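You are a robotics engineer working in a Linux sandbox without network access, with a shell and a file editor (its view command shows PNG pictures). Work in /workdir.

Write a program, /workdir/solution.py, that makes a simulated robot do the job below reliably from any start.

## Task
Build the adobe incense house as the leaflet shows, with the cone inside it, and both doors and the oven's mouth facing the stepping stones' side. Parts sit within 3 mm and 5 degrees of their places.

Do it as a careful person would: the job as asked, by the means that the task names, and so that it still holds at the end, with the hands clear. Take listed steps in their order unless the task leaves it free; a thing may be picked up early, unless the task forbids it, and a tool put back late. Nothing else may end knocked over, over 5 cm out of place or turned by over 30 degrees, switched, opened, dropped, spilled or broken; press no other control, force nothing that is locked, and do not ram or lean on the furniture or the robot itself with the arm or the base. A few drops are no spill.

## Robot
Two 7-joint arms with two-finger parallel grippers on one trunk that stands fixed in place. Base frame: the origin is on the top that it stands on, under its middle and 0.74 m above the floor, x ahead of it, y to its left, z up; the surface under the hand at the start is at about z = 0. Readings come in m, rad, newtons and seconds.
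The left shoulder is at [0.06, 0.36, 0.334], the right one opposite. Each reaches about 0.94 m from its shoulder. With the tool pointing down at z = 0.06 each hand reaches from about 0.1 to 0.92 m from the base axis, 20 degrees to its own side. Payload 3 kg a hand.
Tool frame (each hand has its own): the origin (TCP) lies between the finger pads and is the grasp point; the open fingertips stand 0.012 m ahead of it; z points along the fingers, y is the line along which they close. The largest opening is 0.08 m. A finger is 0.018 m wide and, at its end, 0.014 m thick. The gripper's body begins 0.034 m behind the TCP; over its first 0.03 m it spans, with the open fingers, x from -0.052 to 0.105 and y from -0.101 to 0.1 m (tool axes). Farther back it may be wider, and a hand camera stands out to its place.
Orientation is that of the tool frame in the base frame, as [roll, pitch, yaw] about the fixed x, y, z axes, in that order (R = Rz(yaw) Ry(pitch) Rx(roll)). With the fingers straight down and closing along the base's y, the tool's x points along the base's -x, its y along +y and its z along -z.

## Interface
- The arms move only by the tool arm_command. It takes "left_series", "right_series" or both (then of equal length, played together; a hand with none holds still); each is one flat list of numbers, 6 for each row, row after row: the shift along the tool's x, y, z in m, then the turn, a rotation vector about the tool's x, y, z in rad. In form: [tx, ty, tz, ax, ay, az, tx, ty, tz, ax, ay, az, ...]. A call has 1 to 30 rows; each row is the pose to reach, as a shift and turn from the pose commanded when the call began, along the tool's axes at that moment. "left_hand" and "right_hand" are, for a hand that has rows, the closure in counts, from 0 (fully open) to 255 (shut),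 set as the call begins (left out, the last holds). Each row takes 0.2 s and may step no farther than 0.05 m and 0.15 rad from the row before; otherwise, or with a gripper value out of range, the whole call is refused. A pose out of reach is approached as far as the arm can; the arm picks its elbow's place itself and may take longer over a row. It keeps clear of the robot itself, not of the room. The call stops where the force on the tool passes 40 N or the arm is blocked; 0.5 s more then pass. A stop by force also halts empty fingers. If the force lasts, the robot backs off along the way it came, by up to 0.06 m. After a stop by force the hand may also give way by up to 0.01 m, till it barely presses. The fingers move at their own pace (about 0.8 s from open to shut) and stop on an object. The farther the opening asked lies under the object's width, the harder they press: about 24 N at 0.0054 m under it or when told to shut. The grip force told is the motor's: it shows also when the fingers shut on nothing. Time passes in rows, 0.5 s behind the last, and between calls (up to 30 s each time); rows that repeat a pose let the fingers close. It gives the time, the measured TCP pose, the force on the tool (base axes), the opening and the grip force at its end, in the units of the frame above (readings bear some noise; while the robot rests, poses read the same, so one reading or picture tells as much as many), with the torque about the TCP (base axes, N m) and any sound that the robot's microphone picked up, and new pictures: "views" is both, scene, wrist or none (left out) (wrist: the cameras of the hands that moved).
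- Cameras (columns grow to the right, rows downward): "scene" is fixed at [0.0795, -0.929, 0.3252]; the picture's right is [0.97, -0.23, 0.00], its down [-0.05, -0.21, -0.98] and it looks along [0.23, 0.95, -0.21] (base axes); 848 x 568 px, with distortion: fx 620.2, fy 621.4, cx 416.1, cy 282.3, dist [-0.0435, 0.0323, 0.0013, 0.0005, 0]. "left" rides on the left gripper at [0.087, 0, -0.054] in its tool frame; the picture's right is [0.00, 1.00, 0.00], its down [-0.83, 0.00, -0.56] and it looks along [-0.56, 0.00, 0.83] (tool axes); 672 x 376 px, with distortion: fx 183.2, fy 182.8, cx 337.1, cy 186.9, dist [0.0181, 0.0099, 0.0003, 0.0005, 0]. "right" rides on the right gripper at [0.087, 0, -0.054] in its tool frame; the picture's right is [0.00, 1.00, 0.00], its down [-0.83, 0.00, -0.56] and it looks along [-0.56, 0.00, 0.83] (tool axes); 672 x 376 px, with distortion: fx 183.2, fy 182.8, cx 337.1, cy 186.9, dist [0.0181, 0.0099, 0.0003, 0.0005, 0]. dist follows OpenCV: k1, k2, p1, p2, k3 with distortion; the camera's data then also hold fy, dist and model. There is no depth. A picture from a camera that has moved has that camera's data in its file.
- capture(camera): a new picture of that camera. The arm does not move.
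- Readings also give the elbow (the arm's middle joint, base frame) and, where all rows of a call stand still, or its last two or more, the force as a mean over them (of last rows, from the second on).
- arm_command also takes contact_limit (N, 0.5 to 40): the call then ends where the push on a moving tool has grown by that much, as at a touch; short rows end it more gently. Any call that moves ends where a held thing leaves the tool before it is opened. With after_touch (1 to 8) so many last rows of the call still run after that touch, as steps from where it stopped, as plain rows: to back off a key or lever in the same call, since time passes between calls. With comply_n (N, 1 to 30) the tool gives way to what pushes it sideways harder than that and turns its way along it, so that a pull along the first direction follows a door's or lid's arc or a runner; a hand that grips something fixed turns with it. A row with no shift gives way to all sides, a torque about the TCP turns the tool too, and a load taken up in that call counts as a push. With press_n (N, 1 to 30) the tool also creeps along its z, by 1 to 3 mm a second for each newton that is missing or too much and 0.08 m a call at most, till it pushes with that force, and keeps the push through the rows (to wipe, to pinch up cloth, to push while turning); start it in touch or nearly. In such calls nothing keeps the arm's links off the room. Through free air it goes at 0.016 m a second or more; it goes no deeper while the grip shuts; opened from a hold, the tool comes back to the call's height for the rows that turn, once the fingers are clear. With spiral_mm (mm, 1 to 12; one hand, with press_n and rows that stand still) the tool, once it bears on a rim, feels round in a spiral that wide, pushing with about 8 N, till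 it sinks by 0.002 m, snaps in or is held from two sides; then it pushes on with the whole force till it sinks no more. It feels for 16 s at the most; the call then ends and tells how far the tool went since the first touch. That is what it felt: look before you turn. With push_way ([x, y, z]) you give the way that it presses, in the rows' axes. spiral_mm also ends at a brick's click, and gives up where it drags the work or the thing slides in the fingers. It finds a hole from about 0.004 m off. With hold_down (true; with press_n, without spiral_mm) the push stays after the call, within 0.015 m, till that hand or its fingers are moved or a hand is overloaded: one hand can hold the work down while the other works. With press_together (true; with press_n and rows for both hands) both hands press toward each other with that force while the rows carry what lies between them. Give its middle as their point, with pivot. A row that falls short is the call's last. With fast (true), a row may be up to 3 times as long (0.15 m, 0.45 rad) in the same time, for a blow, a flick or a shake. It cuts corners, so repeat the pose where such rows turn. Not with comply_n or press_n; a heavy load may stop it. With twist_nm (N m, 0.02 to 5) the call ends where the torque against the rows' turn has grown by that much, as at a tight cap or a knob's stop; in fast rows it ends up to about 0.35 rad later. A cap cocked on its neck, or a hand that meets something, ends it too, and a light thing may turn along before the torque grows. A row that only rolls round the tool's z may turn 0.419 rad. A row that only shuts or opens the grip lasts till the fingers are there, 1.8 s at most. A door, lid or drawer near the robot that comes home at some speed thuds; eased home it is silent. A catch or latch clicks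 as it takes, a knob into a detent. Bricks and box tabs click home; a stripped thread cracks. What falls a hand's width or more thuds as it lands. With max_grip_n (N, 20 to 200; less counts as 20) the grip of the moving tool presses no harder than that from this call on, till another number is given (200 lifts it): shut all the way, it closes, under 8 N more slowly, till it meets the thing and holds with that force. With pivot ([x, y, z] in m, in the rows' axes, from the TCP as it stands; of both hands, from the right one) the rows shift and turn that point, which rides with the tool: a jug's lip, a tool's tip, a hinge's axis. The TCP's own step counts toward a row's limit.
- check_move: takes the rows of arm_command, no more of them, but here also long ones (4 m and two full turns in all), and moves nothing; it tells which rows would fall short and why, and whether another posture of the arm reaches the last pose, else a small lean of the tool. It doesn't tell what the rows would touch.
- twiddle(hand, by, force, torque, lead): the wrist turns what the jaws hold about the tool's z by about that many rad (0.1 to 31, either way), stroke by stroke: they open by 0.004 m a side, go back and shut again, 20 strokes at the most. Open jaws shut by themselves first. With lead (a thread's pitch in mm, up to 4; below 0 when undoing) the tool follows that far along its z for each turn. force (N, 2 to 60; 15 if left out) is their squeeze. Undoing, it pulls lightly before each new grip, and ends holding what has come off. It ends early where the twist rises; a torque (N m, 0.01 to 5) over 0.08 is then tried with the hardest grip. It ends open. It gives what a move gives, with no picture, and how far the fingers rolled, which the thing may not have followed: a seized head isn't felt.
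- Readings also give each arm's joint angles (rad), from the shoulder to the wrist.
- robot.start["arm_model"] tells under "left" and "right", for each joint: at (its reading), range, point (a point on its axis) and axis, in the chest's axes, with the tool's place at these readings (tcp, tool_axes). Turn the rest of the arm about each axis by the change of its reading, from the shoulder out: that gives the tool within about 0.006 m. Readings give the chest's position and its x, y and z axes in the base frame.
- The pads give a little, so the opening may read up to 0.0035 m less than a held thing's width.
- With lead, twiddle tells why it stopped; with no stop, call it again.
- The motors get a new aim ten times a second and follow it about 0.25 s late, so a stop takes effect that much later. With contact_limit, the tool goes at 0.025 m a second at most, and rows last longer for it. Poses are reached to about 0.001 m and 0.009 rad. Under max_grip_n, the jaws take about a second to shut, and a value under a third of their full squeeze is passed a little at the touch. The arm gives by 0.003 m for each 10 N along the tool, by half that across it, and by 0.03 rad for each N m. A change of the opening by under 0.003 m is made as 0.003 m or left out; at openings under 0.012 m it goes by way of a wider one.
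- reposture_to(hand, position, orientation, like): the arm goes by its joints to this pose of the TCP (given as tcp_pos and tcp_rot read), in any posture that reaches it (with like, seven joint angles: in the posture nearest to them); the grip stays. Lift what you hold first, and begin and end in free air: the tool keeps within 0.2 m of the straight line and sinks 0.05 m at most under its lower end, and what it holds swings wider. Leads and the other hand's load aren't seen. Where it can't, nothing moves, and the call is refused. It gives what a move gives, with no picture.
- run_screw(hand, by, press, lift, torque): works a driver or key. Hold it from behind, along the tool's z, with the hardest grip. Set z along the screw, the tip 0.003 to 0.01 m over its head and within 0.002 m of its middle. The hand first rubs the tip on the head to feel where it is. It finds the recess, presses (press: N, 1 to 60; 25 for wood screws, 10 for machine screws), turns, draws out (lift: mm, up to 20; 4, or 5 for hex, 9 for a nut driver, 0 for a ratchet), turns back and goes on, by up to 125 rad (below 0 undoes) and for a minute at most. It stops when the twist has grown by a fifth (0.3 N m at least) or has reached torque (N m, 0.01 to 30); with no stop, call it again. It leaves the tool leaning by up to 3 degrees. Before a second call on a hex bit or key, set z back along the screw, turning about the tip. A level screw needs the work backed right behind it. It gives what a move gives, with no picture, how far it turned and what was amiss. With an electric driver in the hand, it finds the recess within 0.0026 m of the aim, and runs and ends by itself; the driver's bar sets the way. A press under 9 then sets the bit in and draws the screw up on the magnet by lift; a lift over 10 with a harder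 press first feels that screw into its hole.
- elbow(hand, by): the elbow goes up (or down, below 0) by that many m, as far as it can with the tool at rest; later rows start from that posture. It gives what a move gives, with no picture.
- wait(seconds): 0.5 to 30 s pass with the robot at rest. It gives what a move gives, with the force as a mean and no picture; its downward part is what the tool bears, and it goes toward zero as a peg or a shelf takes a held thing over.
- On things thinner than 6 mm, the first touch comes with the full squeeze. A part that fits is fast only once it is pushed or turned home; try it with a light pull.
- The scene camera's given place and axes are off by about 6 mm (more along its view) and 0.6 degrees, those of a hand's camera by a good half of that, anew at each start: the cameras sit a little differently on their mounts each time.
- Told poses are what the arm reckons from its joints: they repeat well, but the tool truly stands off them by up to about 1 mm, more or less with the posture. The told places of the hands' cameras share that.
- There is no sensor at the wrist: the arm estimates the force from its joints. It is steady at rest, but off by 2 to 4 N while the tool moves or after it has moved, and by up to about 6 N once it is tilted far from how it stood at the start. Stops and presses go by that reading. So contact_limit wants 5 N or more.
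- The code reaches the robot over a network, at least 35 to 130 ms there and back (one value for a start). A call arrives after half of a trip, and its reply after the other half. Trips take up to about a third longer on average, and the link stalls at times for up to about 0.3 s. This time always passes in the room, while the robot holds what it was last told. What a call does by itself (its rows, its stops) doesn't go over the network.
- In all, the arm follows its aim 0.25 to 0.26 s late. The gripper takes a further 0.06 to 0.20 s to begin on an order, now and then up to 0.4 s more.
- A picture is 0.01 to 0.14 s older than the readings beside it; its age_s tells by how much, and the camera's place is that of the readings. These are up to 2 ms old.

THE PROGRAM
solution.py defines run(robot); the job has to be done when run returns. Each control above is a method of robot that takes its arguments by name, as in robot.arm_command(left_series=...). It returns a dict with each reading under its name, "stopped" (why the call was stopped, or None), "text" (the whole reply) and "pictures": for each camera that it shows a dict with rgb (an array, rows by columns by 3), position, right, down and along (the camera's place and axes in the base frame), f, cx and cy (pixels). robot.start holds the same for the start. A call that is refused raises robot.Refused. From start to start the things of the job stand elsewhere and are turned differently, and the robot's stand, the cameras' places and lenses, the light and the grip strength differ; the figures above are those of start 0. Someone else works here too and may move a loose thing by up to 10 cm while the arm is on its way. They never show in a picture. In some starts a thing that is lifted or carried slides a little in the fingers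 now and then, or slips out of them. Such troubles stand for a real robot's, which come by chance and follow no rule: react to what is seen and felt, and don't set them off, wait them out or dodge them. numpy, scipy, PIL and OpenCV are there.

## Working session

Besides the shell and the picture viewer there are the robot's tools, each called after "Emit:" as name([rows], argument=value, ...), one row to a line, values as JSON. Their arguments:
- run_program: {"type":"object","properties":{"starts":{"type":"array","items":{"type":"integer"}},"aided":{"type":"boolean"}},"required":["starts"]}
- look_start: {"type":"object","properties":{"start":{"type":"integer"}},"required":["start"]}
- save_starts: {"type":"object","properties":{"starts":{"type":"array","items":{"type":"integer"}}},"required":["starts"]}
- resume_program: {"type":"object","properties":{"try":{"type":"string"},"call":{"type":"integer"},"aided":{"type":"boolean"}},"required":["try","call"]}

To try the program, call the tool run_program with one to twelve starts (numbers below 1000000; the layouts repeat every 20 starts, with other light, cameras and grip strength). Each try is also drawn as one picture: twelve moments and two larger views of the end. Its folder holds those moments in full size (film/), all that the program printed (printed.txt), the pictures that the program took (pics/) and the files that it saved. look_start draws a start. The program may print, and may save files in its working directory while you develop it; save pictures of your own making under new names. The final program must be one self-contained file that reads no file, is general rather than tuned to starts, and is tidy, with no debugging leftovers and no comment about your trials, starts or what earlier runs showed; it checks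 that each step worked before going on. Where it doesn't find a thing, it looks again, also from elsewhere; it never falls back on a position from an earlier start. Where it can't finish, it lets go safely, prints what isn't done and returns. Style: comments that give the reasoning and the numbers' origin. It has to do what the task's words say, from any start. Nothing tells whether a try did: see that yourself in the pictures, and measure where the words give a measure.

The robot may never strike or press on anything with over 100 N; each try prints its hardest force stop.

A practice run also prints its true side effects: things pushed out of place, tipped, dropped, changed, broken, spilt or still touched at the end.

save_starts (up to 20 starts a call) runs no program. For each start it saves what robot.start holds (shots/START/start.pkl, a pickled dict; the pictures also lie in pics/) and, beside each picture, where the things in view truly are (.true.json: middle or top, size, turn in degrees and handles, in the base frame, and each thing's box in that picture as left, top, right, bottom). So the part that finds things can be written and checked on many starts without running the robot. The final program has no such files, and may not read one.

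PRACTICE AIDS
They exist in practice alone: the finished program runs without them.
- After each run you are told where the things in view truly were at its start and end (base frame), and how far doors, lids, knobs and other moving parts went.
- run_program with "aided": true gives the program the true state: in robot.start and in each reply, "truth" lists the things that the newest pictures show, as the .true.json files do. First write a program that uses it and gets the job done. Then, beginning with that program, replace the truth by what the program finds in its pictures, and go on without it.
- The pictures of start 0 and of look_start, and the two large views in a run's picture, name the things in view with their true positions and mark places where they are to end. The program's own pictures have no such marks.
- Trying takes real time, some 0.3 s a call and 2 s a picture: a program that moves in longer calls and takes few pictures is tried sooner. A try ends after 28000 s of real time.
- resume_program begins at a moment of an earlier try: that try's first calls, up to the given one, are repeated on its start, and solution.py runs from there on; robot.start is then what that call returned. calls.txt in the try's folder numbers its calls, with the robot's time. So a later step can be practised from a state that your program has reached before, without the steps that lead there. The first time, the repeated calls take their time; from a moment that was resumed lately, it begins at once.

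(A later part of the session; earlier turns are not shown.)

```bash
cd /workdir && cat src/g_plan.py
```

```text
# ----------------------------------------------------------------------------
# Planning: grasps, clearances and routes
# ----------------------------------------------------------------------------

def in_corridor(at, farthest):
    """The stance, moved out from the arms' feet and the mast, and back to `farthest` from the leaflets."""
    nearest = 0.35 - 0.18 * min(((abs(at[1]) - 0.36) / 0.3) ** 2, 1)
    return stance(np.clip(at[0], nearest, farthest), *at[1:])


class Obstacles:
    """Fixed things, the robot's own body and the table, to measure clearances against."""

    def __init__(self, things):
        self.solids = [(apply(thing.at, piece.points), piece.planes @ inverse(thing.at))
                       for thing in things + KEEP_OUT for piece in thing.shape.pieces]
        self.low = np.array([points.min(0) for points, _ in self.solids])
        self.high = np.array([points.max(0) for points, _ in self.solids])

    def gap(self, things, least=20 * MM, table=True):
        """The least clearance of some things, up to `least`. Face planes give a safe lower bound."""
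        for thing in things:
            for piece in thing.shape.pieces:
                points = apply(thing.at, piece.points)
                if table:
                    least = min(least, points[:, 2].min())
                apart = np.maximum(self.low - points.max(0), points.min(0) - self.high).max(1)
                for number in np.nonzero(apart < least)[0]:
                    other_points, other_planes = self.solids[number]
                    planes = piece.planes @ inverse(thing.at)
                    least = min(least, max(apart[number],
                                           ((points @ other_planes[:, :3].T).min(0) + other_planes[:, 3]).max(),
                                           ((other_points @ planes[:, :3].T).min(0) + planes[:, 3]).max()))
        return least

    def crowding(self, at, opening, lean=0.0, part=None, finger_margin=1 * MM):
        """The cost of coming down to a stance: 0 with room to spare, infinite with none.

        The fingers may touch the part, the rest of the hand may not."""
        finger_gap, hand_gap = 4 * MM, 16 * MM
        for rise in (0, 0.012, 0.03, 0.055, 0.085):
            tool = tool_at(raised(at, at[2] + rise, lean))
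            palm, *fingers = hand_things(tool, opening)
            rest = [palm, Thing("hand", FITTINGS, tool)]
            finger_gap, hand_gap = self.gap(fingers, finger_gap), self.gap(rest, hand_gap)
            if part and not rise:
                hand_gap = Obstacles([part]).gap(rest, hand_gap)
            if finger_gap < finger_margin or hand_gap < 5 * MM:
                return np.inf
        return (4 * MM - finger_gap) / (1.5 * MM) + (16 * MM - hand_gap) / (4 * MM)

    def routes(self, start, end, opening, load=None):
        """Clear ways up, across and down again, lowest first. The load is a thing in the tool's frame."""
        def gap(at):
            tool = tool_at(at)
            carried = [load.moved(tool @ load.at)] if load else []
            return self.gap(hand_things(tool, opening) + [Thing("hand", FITTINGS, tool)] + carried)

        needed = max(0.8 * min(gap(start), gap(end)), 3 * MM)
        # At 0.18 m a carried wall clears the house; at 0.34 m it clears the leaflets.
        for height, farthest, slanting in itertools.product((0.18, 0.25, 0.34), (1.0, 0.36), (True, False)):
            first, last = raised(start, height), raised(end, height)
            way = [in_corridor(at, farthest) for at in [first] + steps_along(first, [last], 0.15, 1.2)]
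            if slanting and np.allclose([way[0], way[-1]], [first, last]):
                continue
            if not slanting:
                way = [first] + way + [last]
            checked = steps_along(start, way + [end], 0.02, 0.15) if slanting else steps_along(first, way, 0.02, 0.15)
            if all(gap(at) > needed for at in checked):
                way = [start] + way + [end]
                yield [at for before, at in zip(way, way[1:]) if not np.allclose(before, at)] or [end]


class Grasp:
    """The tool's pose in a part's frame, the width held, and the openings before and after."""

    def __init__(self, kind, x, floor, heading, pitch, width, spare):
        # The finger's end is 12 mm ahead of the tool's origin and reaches 9.3 mm to each side.
        tip = 12 * np.array([abs(np.sin(pitch)), np.cos(pitch)]) + 9.3 * np.array([np.cos(pitch), abs(np.sin(pitch))])
        # At a beam's end, or laid far over, the fingers reach no farther in than upright ones would.
        back = np.sign(pitch) * (tip[0] - 9.3) * (abs(x) > 40 or abs(pitch) > 40 * DEG)
        self.tool = tool_at(stance((x - back * np.cos(heading)) * MM, -back * np.sin(heading) * MM, (floor + tip[1]) * MM,
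                                   heading, pitch))
        # A pitched hand comes and goes along its fingers, away from what it leans away from.
        self.lean = pitch if abs(pitch) > 20 * DEG and "wall" not in kind else 0.0
        self.width = width * MM
        self.wide = (width + 2 * spare) * MM
        # Between two beams there is room only for the least step that the jaws can make.
        self.loose = (width + (3.3 if spare < 6 else 6)) * MM

    def hover(self, at):
        """The stance for a first look: fingertips above every loose part, and well above this stance."""
        return raised(at, max(0.11, at[2] + 0.045), self.lean)


ANY_WAY, TWO_WAYS = range(0, 360, 15), (0, 180)
# Where to hold each part: x, height of the fingertips, headings, width, and the spare room for each finger
# on the way down (mm, degrees). The fingertips stay a millimetre or more above the rim of the part's seat.
HOLDS = {
    "holder": [(0, 8.5, ANY_WAY, 32.2, 10)],
    "cone": [(0, 10, ANY_WAY, 14.6, 10)],
    "door wall": [(0, 37, TWO_WAYS, 10, 6)],
    "plain wall": [(0, 37, TWO_WAYS, 10, 6)],
    "short wall": [(0, 37, TWO_WAYS, 10, 6)],
    # Beside a short wall there is no room for a finger, but the beams' ends stand out of the house.
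    "beam": [(0, 2.5, TWO_WAYS, 10, 5), (49, 1, TWO_WAYS, 10, 5), (-49, 1, TWO_WAYS, 10, 5)],
    "roof": [(BLOCK_AT[0], 10.5, range(0, 360, 90), 18, 8)],
    "room": [(0, 12.5, (90, 270), 42, 10), (0, 21.5, TWO_WAYS, 36, 10)],
    "chimney": [(0, 7, ANY_WAY, 22.2, 10)],
    # A pad may lie right across the mouth, but not on one edge of it.
    "oven": [(0, 9.5, [angle for angle in ANY_WAY if angle % 180 not in (15, 165)], 41.8, 10)],
    "cactus": [(0, 42, TWO_WAYS, 13, 10)],
}
# The steepest pitches are for parts close to an arm's foot. They tip the camera up, out of the way.
GRASPS = {kind: [Grasp(kind, x, floor, heading * DEG, pitch * DEG, width, spare)
                 for x, floor, headings, width, spare in holds
                 for heading in headings for pitch in (0, -12, 12, -24, 24, -36, 36, -45, -53)]
          for kind, holds in HOLDS.items()}


def pick_options(arms, part, obstacles):
    """(cost, arm, grasp, stance) for each way to take the part where it stands."""
    options = []
    for grasp in GRASPS[part.name]:
        stances = [(arm, arm.stance_for(part.at @ grasp.tool)) for arm in arms]
        strains = [max(arm.strain(at), arm.strain(grasp.hover(at))) for arm, at in stances]
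        if min(strains) < np.inf:
            crowding = obstacles.crowding(stances[0][1], grasp.wide, grasp.lean, part)
            options += [(crowding + strain, arm, grasp, at) for strain, (arm, at) in zip(strains, stances)]
    return [option for option in options if option[0] < np.inf]


class Placing:
    """The costs of setting a part down at any of some goals, each given as (own cost, pose)."""

    def __init__(self, goals, obstacles):
        self.goals, self.obstacles, self.known = goals, obstacles, {}

    def options(self, arm, hold, opening):
        """(cost, goal's number, stance) for an arm whose tool is at `hold` in the part's frame."""
        for number, (own_cost, goal) in enumerate(self.goals):
            tool = goal @ hold
            # For a round part many holds and goals come to the same tool pose.
            key = arm.hand, opening, (tool.round(4) + 0.0).tobytes()
                at = arm.stance_for(tool)
                cost = max(arm.strain(at), arm.strain(at + 0.06 * RISE))
                # Opening fingers may just brush a neighbouring beam, which has play in its notches.
                self.known[key] = cost + (self.obstacles.crowding(at, opening, finger_margin=-0.9 * MM) if cost < np.inf else 0), at
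            cost, at = self.known[key]
            if cost < np.inf:
                yield own_cost + cost, number, at


class Attempts:
    """Options by rising cost. One that proves out of reach makes those with like stances dearer."""

    def __init__(self, costs, limit):
        self.costs, self.limit = np.array(costs, float), limit

    def __iter__(self):
        for _ in range(self.limit):
            if np.isfinite(self.costs).any():
                self.last = self.costs.argmin()
                self.costs[self.last] = np.inf
                yield self.last

    def shun(self, arms, stances, hopeless=True):
        alike = np.array([arm is arms[self.last] for arm in arms])
        apart = np.linalg.norm((np.array(stances) - stances[self.last]) / (0.04, 0.04, 0.04, 0.45, 0.25, 0.25), axis=1)
        self.costs += alike * np.where(hopeless & (apart < 1e-3), np.inf, 2 * np.exp(-apart ** 2))


def plan_transfer(arms, parts, goals, world):
    """The part, arm, grasp and route to it, such that the arm can then also set it on one of the goals."""
    placing = Placing(goals, Obstacles(world.apart_from(parts if len(parts) == 1 else [])))
    obstacles = {part: Obstacles(world.apart_from([part])) for part in parts}
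    options = [(cost + more + abs(place[3] - pick[3]) / np.pi + part.failures.get((arm, grasp), 0), part, arm, grasp, pick, place)
               for part in parts for cost, arm, grasp, pick in pick_options(arms, part, obstacles[part])
               for more, _, place in placing.options(arm, grasp.tool, grasp.loose)]
    if not options:
        return None
    costs, _, users, _, picks, places = zip(*options)
    attempts, approaches = Attempts(costs, 70), {}
    for number in attempts:
        cost, part, arm, grasp, pick, place = options[number]
        load, hover, lift = part.moved(inverse(grasp.tool)), grasp.hover(pick), pick + 12 * MM * RISE
        if (part, arm, grasp) not in approaches:
            way = next(obstacles[part].routes(arm.stance, hover, grasp.wide), None)
            leaving = [load.moved(tool_at(at) @ load.at) for at in steps_along(lift, [hover], 8 * MM, 1)]
            clear = way and obstacles[part].gap(leaving) > 1 * MM and arm.can_follow(way + [pick, lift, hover])
            approaches[part, arm, grasp] = way if clear else None
        way = approaches[part, arm, grasp]
        if not way:
            attempts.shun(users, picks)
            continue
        onward = next(obstacles[part].routes(hover, over_place(load, place, world), grasp.width, load), None)
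        if onward and arm.can_follow(way + onward + [place]):
            print("  plan", part.name, arm.hand, f"cost {cost:.1f}", show(pick), show(place), len(way), len(onward), f"{onward[-2][2]:.2f}")  # DEV
            return part, arm, grasp, way
        attempts.shun(users, places, hopeless=False)
    return None


def over_place(load, place, world):
    """The stance for a first look at a place: with the load above the whole house, which may have been moved."""
    foot = (tool_at(place) @ load.at)[2, 3]
    top = max(apply(item.at, item.shape.points)[:, 2].max() for item in world.group(world.plinth))
    return place + max(top - foot + 12 * MM, 45 * MM) * RISE


def plan_look(arms, thing, side, world):
    """An arm and its route to a close view of one side (a base-frame angle) of a thing, or None."""
    obstacles = Obstacles(world.apart_from([]))
    options = []
    for arm, off, (distance, height), pitch in itertools.product(
            arms, (0, -20, 20, -40, 40, -60, 60), ((0.09, 0.085), (0.1, 0.11), (0.12, 0.14), (0.13, 0.18)), (0, 20, -20)):
        angle = side + off * DEG
        eye = np.r_[thing.centre[:2] + distance * np.array([np.cos(angle), np.sin(angle)]), height]
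        tool = tool_at(stance(0, 0, 0, angle + np.pi, pitch * DEG))
        tool[:3, 3] = eye - (tool @ arm.mount.told)[:3, 3]
        at = arm.stance_for(tool)
        cost = max(arm.strain(at), arm.strain(raised(at, 0.11))) + abs(off) / 15 + height / 0.025
        if cost < np.inf and cast([thing] + world.apart_from([thing]) + BODY, eye, unit(thing.centre - eye)[None])[1][0] == 0:
            options.append((cost + 2 * obstacles.crowding(at, FULL_OPENING, finger_margin=3.9 * MM), arm, at))
    attempts = Attempts([option[0] for option in options], 15)
    for number in attempts:
        cost, arm, at = options[number]
        way = next(obstacles.routes(arm.stance, raised(at, 0.11), FULL_OPENING), None)
        if way and arm.can_follow(way + [at]):
            print("  look plan", thing.name, arm.hand, f"cost {cost:.1f}", show(at))  # DEV
            return arm, way + [at]
        attempts.shun(*list(zip(*options))[1:])
    return None
```

```bash
cd /workdir && cat src/h_world.py
```

```text
# ----------------------------------------------------------------------------
# What is on the table, and where each part belongs
# ----------------------------------------------------------------------------

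WORK_AREA = (0.0, 0.62, -0.56, 0.55)
ROUND = ("holder", "cone", "chimney", "barrel")
# Parts whose outline fits at several headings, though only one of them is right.
LOOK_ALIKE_WAYS = {"door wall": 2, "roof": 2, "room": 4, "oven": 24, "cactus": 2}
# The things to find, large ones first, and what lies in the slots of each (kind, x, y, z in mm).
INVENTORY = [("leaflet", []), ("leaflet", []), ("plinth", []),
             ("rack", [("door wall", 0, -44, 9), ("plain wall", 0, 0, 9), ("short wall", -36, 44, 9), ("short wall", 36, 44, 9)]),
             ("board", [("beam", 0, y, 14) for y in (-38, 0, 38)]),
             ("barrel", []), ("roof", []), ("room", []), ("cactus", []), ("oven", []), ("holder", []), ("chimney", []), ("cone", [])]
# A leaflet is found by its lower edge: paper on one side, table on the other.
LEAFLET_FOOT = Shape([block((-24, 24), (-235, 235), (0, 4), "table"), block((0, 25), (-210, 210), (0, 4), "cream")])
# Beyond the work area stand other kits, which are not looked at.
UNSURVEYED = [Thing("unsurveyed", Shape([block((0, 900), ys, (0, 120), "")]), np.eye(4)) for ys in ((-900, -590), (590, 900))]


class Seat:
    """A place in the house: the pose in the plinth's frame, and how deep the part sinks in there.

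    Guides are the parts that bound it along the plinth's x and y. They have play of their own,
    so the seat goes with them."""

    def __init__(self, name, kind, at, z, depth, turn=0, guides=((), ())):
        self.name, self.kind, self.depth, self.guides = name, kind, depth * MM, guides
        self.at = flat_pose(at[0] * MM, at[1] * MM, turn * DEG, z * MM)
        ways = 24 if kind in ROUND else 1 if kind in LOOK_ALIKE_WAYS else 2
        self.turns = [flat_pose(0, 0, 2 * np.pi * way / ways) for way in range(ways)]


def in_house(x, y):
    return HOUSE_AT[0] + x, HOUSE_AT[1] + y


LONG_WALLS, SHORT_WALLS = ("door wall", "plain wall"), ("left wall", "right wall")
# The leaflet's steps, in its order. In the 14 mm plinth the slots are 6 mm deep, the round recesses 7 mm.
SEATS = [
    Seat("incense holder", "holder", HOUSE_AT, 7, 7),
    Seat("incense cone", "cone", HOUSE_AT, 15, 8, guides=(["incense holder"],) * 2),
    Seat("door wall", "door wall", in_house(0, -33), 8, 6),
    Seat("plain wall", "plain wall", in_house(0, 33), 8, 6),
    Seat("left wall", "short wall", in_house(-51, 0), 8, 66.7, 90, ((), LONG_WALLS)),
    Seat("right wall", "short wall", in_house(51, 0), 8, 66.7, 90, ((), LONG_WALLS)),
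    Seat("left beam", "beam", in_house(-26, 0), 54, 20.7, 90, (LONG_WALLS, ())),
    Seat("right beam", "beam", in_house(26, 0), 54, 20.7, 90, (LONG_WALLS, ())),
    Seat("middle beam", "beam", in_house(0, 0), 54, 20.7, 90, (LONG_WALLS, ())),
    Seat("flat roof", "roof", HOUSE_AT, 64, 10.7, guides=(SHORT_WALLS, LONG_WALLS)),
    Seat("upper room", "room", in_house(*BLOCK_AT), 70.4, 14.2, guides=(["flat roof"],) * 2),
    Seat("chimney pot", "chimney", in_house(*SPIGOT_AT), 70.4, 9.3, guides=(["flat roof"],) * 2),
    # The oven before the cactus, which would be in the hand's way.
    Seat("dome oven", "oven", OVEN_AT, 7, 7),
    Seat("cactus", "cactus", CACTUS_AT, 7, 7),
]


class Item(Thing):
    """A thing of the job, and what is known of it."""

    def __init__(self, kind, at, base=None):
        super().__init__(kind, SHAPES[kind], at)
        self.base = base  # The item that it stands on and moves with.
        self.level = at[2, 3]  # The height of what it stands on.
        self.found = False
        self.failures = {}  # Extra costs of the holds (arm, grasp) that have gone wrong.
        self.views = []  # The views that show it where it is now.
        self.heading_known = kind not in LOOK_ALIKE_WAYS


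class World:
    def __init__(self):
        self.items, self.seated, self.views = [], {}, []
        for kind, riders in INVENTORY:
            base = Item(kind, np.eye(4))
            self.items += [base] + [Item(name, pose(np.array(at) * MM), base) for name, *at in riders]
        self.plinth = next(item for item in self.items if item.name == "plinth")

    def apart_from(self, things):
        return [item for item in self.items if item.found and item not in things] + UNSURVEYED

    def group(self, base):
        return [base] + [item for item in self.items if item.base is base]

    def loose(self, kind):
        return [item for item in self.items if item.name == kind and item.found and item not in self.seated.values()]

    def goal(self, seat):
        """Where the seat is now, in the base frame."""
        at = seat.at.copy()
        for axis, guides in enumerate(seat.guides):
            shifts = [(inverse(self.plinth.at) @ self.seated[other.name].at - other.at)[axis, 3]
                      for other in SEATS if other.name in guides]
            at[axis, 3] += np.mean(shifts) if shifts else 0
        return self.plinth.at @ at

    def goals(self, seat):
        return [(0, self.goal(seat) @ turn) for turn in seat.turns]

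    def is_bare(self, views, part, at):
        """Whether the views show nothing but table where the part would stand, and round it."""
        radius = part.shape.radius / MM + 12
        patch = Thing("patch", Shape([turned([(radius, 0), (radius, 0.5)], "table", sides=12)]), at)
        area, share = colour_match(views, [patch], self.apart_from([])).get("table", (0, 0))
        print(f"     bare {show(at)} {area:.0f} {share:.2f}")  # DEV
        return area > 100 and share > 0.8

    def free_spots(self, part, seat):
        """Goals (cost, pose) on open table; turned as in the house, the part is easiest to take on from there."""
        obstacles = Obstacles(self.apart_from([]))
        radius = part.shape.radius / MM
        probe = Shape([turned([(radius, 0), (radius, 10)], "", sides=12)])
        ranked = []
        for x, y in itertools.product(np.arange(0.2, 0.45, 0.02), np.arange(-0.32, 0.46, 0.02)):
            room = obstacles.gap([Thing("probe", probe, flat_pose(x, y))], 70 * MM, table=False)
            if room > 25 * MM:
                ranked.append(((70 * MM - room) / (20 * MM) + np.hypot(x - 0.32, y / 2) / 0.08, x, y))
        spots = []
        for cost, x, y in sorted(ranked):
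            if len(spots) < 7 and all(np.hypot(x - a, y - b) > 0.07 for _, a, b in spots):
                spots += [(cost, x, y)] * int(self.is_bare(self.views, part, flat_pose(x, y)))
        yaw = yaw_of(self.goal(seat))
        return [(cost + abs(turn) / 45 * (part.name in LOOK_ALIKE_WAYS), flat_pose(x, y, yaw + turn * DEG))
                for cost, x, y in spots for turn in range(-180, 180, 30)]

    def misfit(self, seat, part):
        """How far a part is off its seat: the distance and the angle."""
        offs = [inverse(self.plinth.at @ seat.at @ turn) @ part.at for turn in seat.turns]
        centre = part.shape.centre
        off = min(offs, key=lambda matrix: abs(yaw_of(matrix)))
        angle = tilt_of(off) if part.name in ROUND else Rotation.from_matrix(off[:3, :3]).magnitude()
        return np.linalg.norm(apply(off, centre) - centre), angle

    def update(self, views, held=None):
        """Check all that is known against new views, and search them for the rest."""
        self.views = views
        bases = [item for item in self.items if item.base is None and item is not held]
        for base in bases:
            group = self.group(base)
            if base.found and not self.still_there(views, group):
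                print("  not where it was:", base.name)  # DEV
                for item in group:
                    item.found = False
        overviews = [Overview(view) for view in views]
        for base in bases:
            if not base.found:
                self.search(overviews, self.group(base))

    def still_there(self, views, group):
        trial, others = [item.moved(item.at) for item in group], self.apart_from(group)
        showing = nearest_views(views, trial, others, 5)
        if not showing or group[0].name == "leaflet":
            return True
        if settle(showing, trial, others) < 0.62:
            return False
        for item, fitted in zip(group, trial):
            item.at = fitted.at
        return True

    def search(self, overviews, group):
        base = group[0]
        level = flat_pose(*base.at[:2, 3], yaw_of(base.at)) if len(group) > 1 else base.at
        template, others = [item.moved(inverse(level) @ item.at) for item in group], self.apart_from(group)
        if base.name == "leaflet":
            # A leaflet is only to be kept clear of, so a poorer fit will do.
            needed = 0.45
            trial, support = locate(overviews, template, others, (0.35, 0.62, -0.9, 0.4), np.arange(-15, 16, 3) * DEG,
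                                    [Thing("leaflet", LEAFLET_FOOT, np.eye(4))])
        else:
            needed = 0.66
            turns = [0] if base.name in ROUND + ("oven",) else np.arange(0, 360, 10) * DEG
            trial, support = locate(overviews, template, others, WORK_AREA, turns)
        print("  search", base.name, f"{support:.2f}", show(trial[0].at) if trial else None)  # DEV
        if support < needed:
            return
        for item, fitted in zip(group, trial):
            item.at, item.found = fitted.at, True
            item.views = [overview.view for overview in overviews]
            item.heading_known = item.name not in LOOK_ALIKE_WAYS or item in self.seated.values()

    def judge_heading(self, part):
        """Turn the part to the heading that its views bear out; tells whether they leave no doubt."""
        others = self.apart_from([part])
        views = nearest_views(part.views, [part], others, 6)
        margin = heading_margin(views, part, others, LOOK_ALIKE_WAYS[part.name])
        settle(views, [part], others)
        print("  heading", part.name, f"{margin:.0f}", show(part.at))  # DEV
        # Wrong headings lead by up to 5, from noise alone.
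        return margin > 14

    def measure(self, views, part, turn=8 * DEG):
        """Fit a standing part to close views."""
        before = part.at
        part.at = pose((0, 0, part.level - before[2, 3])) @ before
        freedom = Freedom([part], part.at, (5 * MM, 5 * MM, 0.7 * MM), (0, 0, 0 if part.name in ROUND else turn))
        fit(views, [freedom], self.apart_from([part]))
        record("measure " + part.name, views[-1], self, [freedom])  # DEV
        if freedom.support < 0.6:
            part.at = before
            raise Trouble(f"the {part.name} is not where it was seen")

    def check_surroundings(self, view, part):
        """Someone may have moved a neighbour, perhaps into the hand's way."""
        for base in self.items:
            if base.found and base.base is None and base is not part and base.name not in ("leaflet", "barrel"):
                group = self.group(base)
                area, share = max(colour_match([view], group, self.apart_from(group)).values(), default=(0, 1))
                if area > 150 and share < 0.6: print(f"     neighbour {base.name} {area:.0f} {share:.2f}")  # DEV
                if area > 150 and share < 0.15 and np.linalg.norm(base.centre - view.eye) < 0.35:
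                    raise Trouble(f"the {base.name} is not where it was seen")
```

```bash
cd /workdir && cat src/i_job.py
```

```text
# ----------------------------------------------------------------------------
# The job
# ----------------------------------------------------------------------------

# Stances (x, y, z, heading, pitch; m and degrees) from which the left hand's camera covers its half of
# the work area, mirrored for the right. The second round sees it from other sides.
SURVEYS = [[(0.42, 0.47, 0.27, 0, -15), (0.45, 0.28, 0.27, 0, -25), (0.45, 0.09, 0.27, 0, -25),
            (0.27, 0.06, 0.2, 0, -30), (0.29, 0.2, 0.2, -20, -30), (0.36, 0.33, 0.2, -80, -10)],
           [(0.38, 0.45, 0.24, 150, -5), (0.38, 0.25, 0.22, 110, -5), (0.36, 0.22, 0.22, 50, -15),
            (0.36, 0.02, 0.2, -30, -25), (0.3, 0.0, 0.2, -140, -5), (0.36, 0.2, 0.2, -110, -5)]]
# A hand camera's mount is off by some millimetres and about half a degree.
MOUNT_SPREAD = np.r_[[5 * MM] * 3, [0.5 * DEG] * 3]
# Tries at a seat: twice where it is seen, then one play's width to each side (mm).
NUDGES = [(0, 0), (0, 0), (0.8, 0), (-0.8, 0), (0, 0.8), (0, -0.8)]


def lifted(matrix, height):
    return pose((0, 0, height)) @ matrix


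class Load:
    """A part in a hand."""

    def __init__(self, part, arm, grasp, at):
        self.part, self.arm, self.grasp = part, arm, grasp
        self.at = at  # In the tool's frame.

    def stance_for(self, goal):
        return stance_of(goal @ inverse(self.at), self.arm.stance[3])

    def freedom(self):
        """It can slide and swivel between the pads, and a part held by a round side can also spin."""
        tool = self.arm.tool
        self.part.at = tool @ self.at
        across = unit(np.cross(tool[:3, 1], self.part.at[:3, 2]))
        frame = tool.copy()
        frame[:3, :3] = np.c_[across, tool[:3, 1], np.cross(across, tool[:3, 1])]
        spin = 0 if self.part.name in ROUND else 2 if self.part.name in ("oven", "cactus") else 0.4
        return Freedom([self.part], frame, (1.5 * MM, 0.3 * MM, 1.5 * MM), np.array([0.4, 2, spin]) * DEG)


class Builder:
    def __init__(self, robot):
        self.arms = [Arm(robot, hand) for hand in SIDE]
        self.world = World()
        self.load = None
        self.lean = 0.0  # Of the line along which a hand has come down.

    # ---- Getting an overview

    def park_at_start(self):
        """Up and away from the leaflets, then aside; the arm that is already farther aside goes first."""
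        for arm in sorted(self.arms, key=lambda arm: -arm.side * arm.stance[1]):
            up = raised(arm.stance, arm.home[2])
            arm.go(up, stance(0.45, *up[1:]), arm.home)
            arm.settle_home()

    def load_of(self, arm):
        return self.load if self.load and self.load.arm is arm else None

    def find_way(self, arm, end, onward=()):
        """A route that is clear of all things and that the arm can follow, and go on from; or None."""
        load = self.load_of(arm)
        obstacles = Obstacles(self.world.apart_from([load.part] if load else []))
        routes = obstacles.routes(arm.stance, end, arm.opening, load and load.part.moved(load.at))
        return next((way for way in itertools.islice(routes, 4) if arm.can_follow(way + list(onward))), None)

    def go_home(self, arm):
        way = self.find_way(arm, arm.home)
        if not way:
            # From above the leaflets the joints can take their own way.
            way = [raised(arm.stance, 0.14), in_corridor(raised(arm.stance, 0.2), 0.36)]
            way.append(raised(way[-1], arm.home[2]))
        arm.go(*way)
        arm.settle_home()

    def sweep(self, arm, stops):
        views = []
        for x, y, z, heading, pitch in stops:
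            arm.go(stance(x, y * arm.side, z, heading * arm.side * DEG, pitch * DEG))
            views.append(arm.look())
        return views

    def calibrate(self, arm, views):
        """Find the plinth, and by three close views of it the camera's true mount; gives those views."""
        _, rough = propose([Overview(view) for view in views], [make("plinth", np.eye(4))], [],
                           WORK_AREA, np.arange(0, 360, 6) * DEG, 1)[0]

        def solve(some_views, at):
            freedom = Freedom([make("plinth", at)], at, (15 * MM, 15 * MM, 0.7 * MM), (0.15 * DEG, 0.15 * DEG, 6 * DEG))
            fit(some_views, [freedom], reaches=(12, 8, 6, 4, 3, 2, 2), mount_spread=MOUNT_SPREAD)
            return freedom.support, freedom.things[0].at, arm.mount.error

        guesses = []
        for at in (rough, rough @ flat_pose(0, 0, np.pi)):
            arm.mount.error = np.eye(4)
            guesses.append(solve(nearest_views(views, [make("plinth", at)], [], 4) or views, at))
        support, at, arm.mount.error = max(guesses, key=lambda guess: guess[0])
        if support < 0.75:
            return None
        # Over the plinth's middle the hand is clear of all else, if the plinth is well away from the leaflets.
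        x, y = np.clip(at[0, 3], 0.19, 0.32), at[1, 3] * arm.side
        arm.go(stance(x, at[1, 3], 0.18, 40 * DEG * arm.side))
        close = self.sweep(arm, [(x, y, 0.1, heading, 0) for heading in (40, -50, -140)])
        arm.go(raised(arm.stance, 0.2))
        support = solve(close, at)[0]
        print("  calibrated", arm.hand, f"{support:.2f}", show(arm.mount.error))  # DEV
        return close if support > 0.85 else None

    def first_survey(self):
        views = []
        for arm in self.arms:
            for attempt in range(4):
                own = self.sweep(arm, SURVEYS[attempt // 2])
                close = self.calibrate(arm, own)
                arm.go(stance(0.42, 0.3 * arm.side, 0.3), arm.home)
                arm.settle_home()
                if close:
                    views += own + close
                    break
            else:
                raise Trouble("the plinth was not found")
        self.world.update(views)

    def survey(self, kind):
        """Look over the whole table again, from a second side too if the plinth or this kind of part is missing."""
        for stops in SURVEYS:
            views = []
            for arm in self.arms:
                if not self.load or arm is not self.load.arm:
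                    views += self.sweep(arm, stops)
                    self.go_home(arm)
            self.world.update(views, self.load and self.load.part)
            if self.world.plinth.found and (self.load or self.world.loose(kind)):
                return

    def learn_heading(self, part):
        """Look at the part from the side where its front should be, till that is certain; tells whether it is."""
        # The oven's mouth is its only mark, and has to be seen from close by to be measured.
        sure = part.heading_known or (self.world.judge_heading(part) and part.name != "oven")
        sides = []
        while not sure:
            front = yaw_of(part.at) - np.pi / 2
            untried = [side for side in front + np.array([0, 120, -120, 60, -60, 180]) * DEG
                       if all(abs(wrap(side - other)) > 35 * DEG for other in sides)]
            if not untried:
                return False
            sides.append(untried[0])
            plan = plan_look(self.arms, part, untried[0], self.world)
            if plan:
                arm, way = plan
                arm.grip(FULL_OPENING)
                arm.go(*way[:-1])
                view = arm.look()
                self.world.measure([view], part, 0)
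                self.world.check_surroundings(view, part)
                if arm.feel(way[-1], 5 * MM):
                    raise Trouble(f"the hand met something beside the {part.name}")
                part.views.append(arm.look())
                self.world.measure(part.views[-1:], part, 0)
                sure = self.world.judge_heading(part)
                if sure and part.name == "oven":
                    toward_eye = apply(inverse(part.at), part.views[-1].eye)
                    sure = abs(np.arctan2(toward_eye[0], -toward_eye[1])) < 65 * DEG
                    self.world.measure(part.views[-1:], part)
                arm.go(way[-2])
                self.go_home(arm)
        part.heading_known = True
        return True

    # ---- Taking a part

    def fetch(self, seat):
        """Take a part for the seat; failing a hold that serves there, one to set it aside with."""
        world = self.world
        parts = world.loose(seat.kind)
        if not parts or not world.plinth.found:
            raise Trouble(f"the {seat.kind if world.plinth.found else 'plinth'} was not found")
        plan = all(map(self.learn_heading, parts)) and plan_transfer(self.arms, parts, world.goals(seat), world)
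        plan = plan or plan_transfer(self.arms, parts, world.free_spots(parts[0], seat), world)
        if not plan:
            raise Trouble(f"no arm can take the {seat.kind} where it stands")
        self.take(*plan)

    def take(self, part, arm, grasp, way):
        def target():
            return stance_of(part.at @ grasp.tool, arm.stance[3])

        # The oven's outline tells nothing of its heading, which is known from a better view.
        turn = 0 if part.name == "oven" else 8 * DEG
        arm.grip(grasp.wide)
        arm.go(*way)
        view = arm.look()
        self.world.measure([view], part, turn)
        self.world.check_surroundings(view, part)
        part.failures[arm, grasp] = part.failures.get((arm, grasp), 0) + 1.5
        hover = grasp.hover(target())
        if not arm.can_follow([hover, target(), target() + 12 * MM * RISE, hover]):
            raise Trouble(f"the {part.name} is out of the {arm.hand} arm's reach")
        self.lean = grasp.lean
        arm.go(hover)
        if arm.feel(target(), 5 * MM):
            raise Trouble(f"the hand met something on its way down to the {part.name}")
        self.world.measure([view, arm.look()], part, turn)
        arm.trim(target())
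        # Closing centres the part between the pads; the rest of the offset stays.
        off = (inverse(arm.tool) @ part.at @ grasp.tool)[:3, 3] * (1, 0, 1)
        arm.grip(0)
        print("   grip", part.name, arm.opening, arm.reply[arm.hand + "_grip_force"], arm.reply[arm.hand + "_wrist_force"])  # DEV
        # The pads give by up to 3.5 mm.
        if not -4.5 * MM < arm.opening - grasp.width < 2 * MM:
            raise Trouble(f"the fingers closed to {arm.opening / MM:.1f} mm on the {part.name}")
        self.load = Load(part, arm, grasp, pose(off) @ inverse(grasp.tool))
        part.base, part.views = None, []
        arm.go(arm.stance + 12 * MM * RISE, step=4 * MM)
        arm.go(grasp.hover(arm.stance), step=20 * MM)
        self.lean = 0.0

    # ---- Setting a part down

    def carry(self, goals):
        """Bring the load over the easiest of some goals; gives that goal's number, or None if none is in reach."""
        load, arm = self.load, self.load.arm
        placing = Placing(goals, Obstacles(self.world.apart_from([load.part])))
        options = list(placing.options(arm, inverse(load.at), load.grasp.loose))
        attempts = Attempts([cost + abs(place[3] - arm.stance[3]) / np.pi for cost, _, place in options], 12)
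        for attempt in attempts:
            _, number, place = options[attempt]
            way = self.find_way(arm, over_place(load, place, self.world), [place])
            if way:
                arm.go(*way)
                return number
            attempts.shun([arm] * len(options), [option[2] for option in options])
        return None

    def measure_house(self, view, seat, freedom):
        """Fit the house and one part (by its freedom) to a view, then each guide of the seat by itself."""
        world, part = self.world, freedom.things[0]
        house = [item for item in world.group(world.plinth) if item is not part]
        whole = Freedom(house, world.plinth.at, (3 * MM, 3 * MM, 1 * MM), np.array([0.3, 0.3, 2]) * DEG)
        others = world.apart_from(house + [part])
        fit([view], [whole, freedom], others)
        record("house " + seat.name, view, world, [whole, freedom])  # DEV
        if whole.support < 0.6:
            raise Trouble("the plinth is not where it was seen")
        guides = [world.seated[name] for name in sorted({name for names in seat.guides for name in names})]
        if guides:
            own = [Freedom([guide], guide.at, (0.4 * MM, 0.4 * MM, 0), (0, 0, 0.4 * DEG)) for guide in guides]
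            fit([view], own, world.apart_from(guides), (2.5, 2))
            record("guides " + seat.name, None, world, own)  # DEV

    def line_up(self, seat=None):
        """Measure how the load lies in the hand, and where its seat is; gives the view."""
        load = self.load
        view = load.arm.look()
        freedom = load.freedom()
        if seat:
            self.measure_house(view, seat, freedom)
        else:
            fit([view], [freedom], self.world.apart_from([load.part]))
            record("hand " + load.part.name, view, self.world, [freedom])  # DEV
        if freedom.support < 0.5:
            raise Trouble(f"the {load.part.name} does not lie in the hand as it should")
        load.at = inverse(load.arm.tool) @ load.part.at
        print("     in hand", show(load.at @ load.grasp.tool))  # DEV
        return view

    def seat_load(self, seat, turn):
        load, arm, world = self.load, self.load.arm, self.world

        def over_seat(height, nudge=(0, 0)):
            return load.stance_for(lifted(world.goal(seat), height) @ flat_pose(*np.array(nudge) * MM) @ turn)

        self.line_up(seat)
        height = seat.depth + 4 * MM
        arm.go(raised(over_seat(height), arm.stance[2]))
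        if arm.feel(over_seat(height), 5 * MM):
            raise Trouble(f"the {seat.name} met something above its place")
        for nudge in NUDGES:
            self.line_up(seat)
            arm.trim(over_seat(height, nudge))
            arm.feel(over_seat(-1 * MM, nudge), 1.5 * MM)
            left = arm.stance[2] - over_seat(0)[2]
            print(f"   lowered {seat.name}: {left / MM:.1f} mm left")  # DEV
            if left < 2 * MM:
                return
            height = left + 3 * MM
            arm.go(over_seat(height, nudge), step=2 * MM)
        raise Trouble(f"the {seat.name} does not go in")

    def let_go(self):
        load, arm = self.load, self.load.arm
        load.part.at = arm.tool @ load.at
        load.part.level = load.part.at[2, 3]
        load.part.failures = {}
        arm.grip(load.grasp.loose)
        self.load = None
        arm.go(arm.stance + 40 * MM * RISE, step=5 * MM)

    def set_aside(self, seat):
        """Stand the load on open table, to be taken anew."""
        load, arm, part = self.load, self.load.arm, self.load.part
        goals = self.world.free_spots(part, seat)
        number = self.carry(goals)
        if number is None:
            raise Trouble(f"there is no free spot for the {part.name}")
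        goal = goals[number][1]
        if not self.world.is_bare([self.line_up()], part, goal):
            raise Trouble(f"something is on the spot meant for the {part.name}")
        arm.feel(load.stance_for(lifted(goal, -1.5 * MM)), 4 * MM)
        if arm.stance[2] - load.stance_for(goal)[2] > 3 * MM:
            raise Trouble(f"the {part.name} met something above the table")
        self.let_go()
        part.at, part.level = flat_pose(*part.at[:2, 3], yaw_of(part.at)), 0.0
        part.heading_known &= part.name != "oven"
        part.views = [arm.look()]
        self.world.measure(part.views, part, 0 if part.name == "oven" else 8 * DEG)
        self.go_home(arm)

    def check_seat(self, arm, seat, part):
        spin = 0 if part.name in ROUND else 2
        freedom = Freedom([part], part.at @ pose(part.shape.centre), [1.5 * MM] * 3, np.array([1.5, 1.5, spin]) * DEG)
        self.measure_house(arm.look(), seat, freedom)
        distance, angle = self.world.misfit(seat, part)
        print(f"   seated {seat.name}: {distance / MM:.1f} mm {angle / DEG:.1f} deg", show(inverse(self.world.plinth.at @ seat.at) @ part.at))  # DEV
        if freedom.support < 0.5 or distance > 2.5 * MM or angle > 4 * DEG:
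            print("   DOUBT", seat.name)  # DEV
        part.base = self.world.plinth
        self.world.seated[seat.name] = part

    # ---- One step of the leaflet

    def install(self, seat):
        for _ in range(3):
            if not self.load:
                self.fetch(seat)
            arm, part = self.load.arm, self.load.part
            number = self.carry(self.world.goals(seat)) if part.heading_known else None
            if number is not None:
                self.seat_load(seat, seat.turns[number])
                self.let_go()
                self.check_seat(arm, seat, part)
                self.go_home(arm)
                return
            self.set_aside(seat)
        raise Trouble(f"no arm can bring the {seat.name} to its place")

    def withdraw(self, arm):
        """Back out of wherever the hand is and go home, with the load if it is still there."""
        load = self.load_of(arm)
        if load and arm.opening < load.grasp.width - 4.5 * MM:
            print(f"The {load.part.name} has slipped out of the fingers.")
            load.part.found, self.load, load = False, None, None
        if np.linalg.norm(arm.stance[:3] - arm.home[:3]) > 0.02:
            if not load and arm.reply[arm.hand + "_grip_force"] > 5:
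                arm.grip(min(arm.opening + 8 * MM, FULL_OPENING))
            if arm.stance[2] < 0.17:
                low = arm.stance + 12 * MM * RISE
                arm.go(low, raised(low, max(0.11, low[2] + 0.02), self.lean), step=8 * MM)
            self.lean = 0.0
            self.go_home(arm)

    def build(self):
        self.park_at_start()
        self.first_survey()
        for seat in SEATS:
            print("==", seat.name, self.arms[0].reply["time_s"], self.arms[1].reply["time_s"])  # DEV
            for attempt in range(4):
                try:
                    if attempt:
                        for arm in self.arms:
                            self.withdraw(arm)
                        self.survey(seat.kind)
                    self.install(seat)
                    break
                except Trouble as trouble:
                    print(f"TROUBLE {seat.name}: {trouble}; looking again")
            else:
                raise Trouble(f"the {seat.name} is not in its place")


def run(robot):
    builder = Builder(robot)
    try:
        builder.build()
    except Trouble as trouble:
        print("Not done:", trouble)
```

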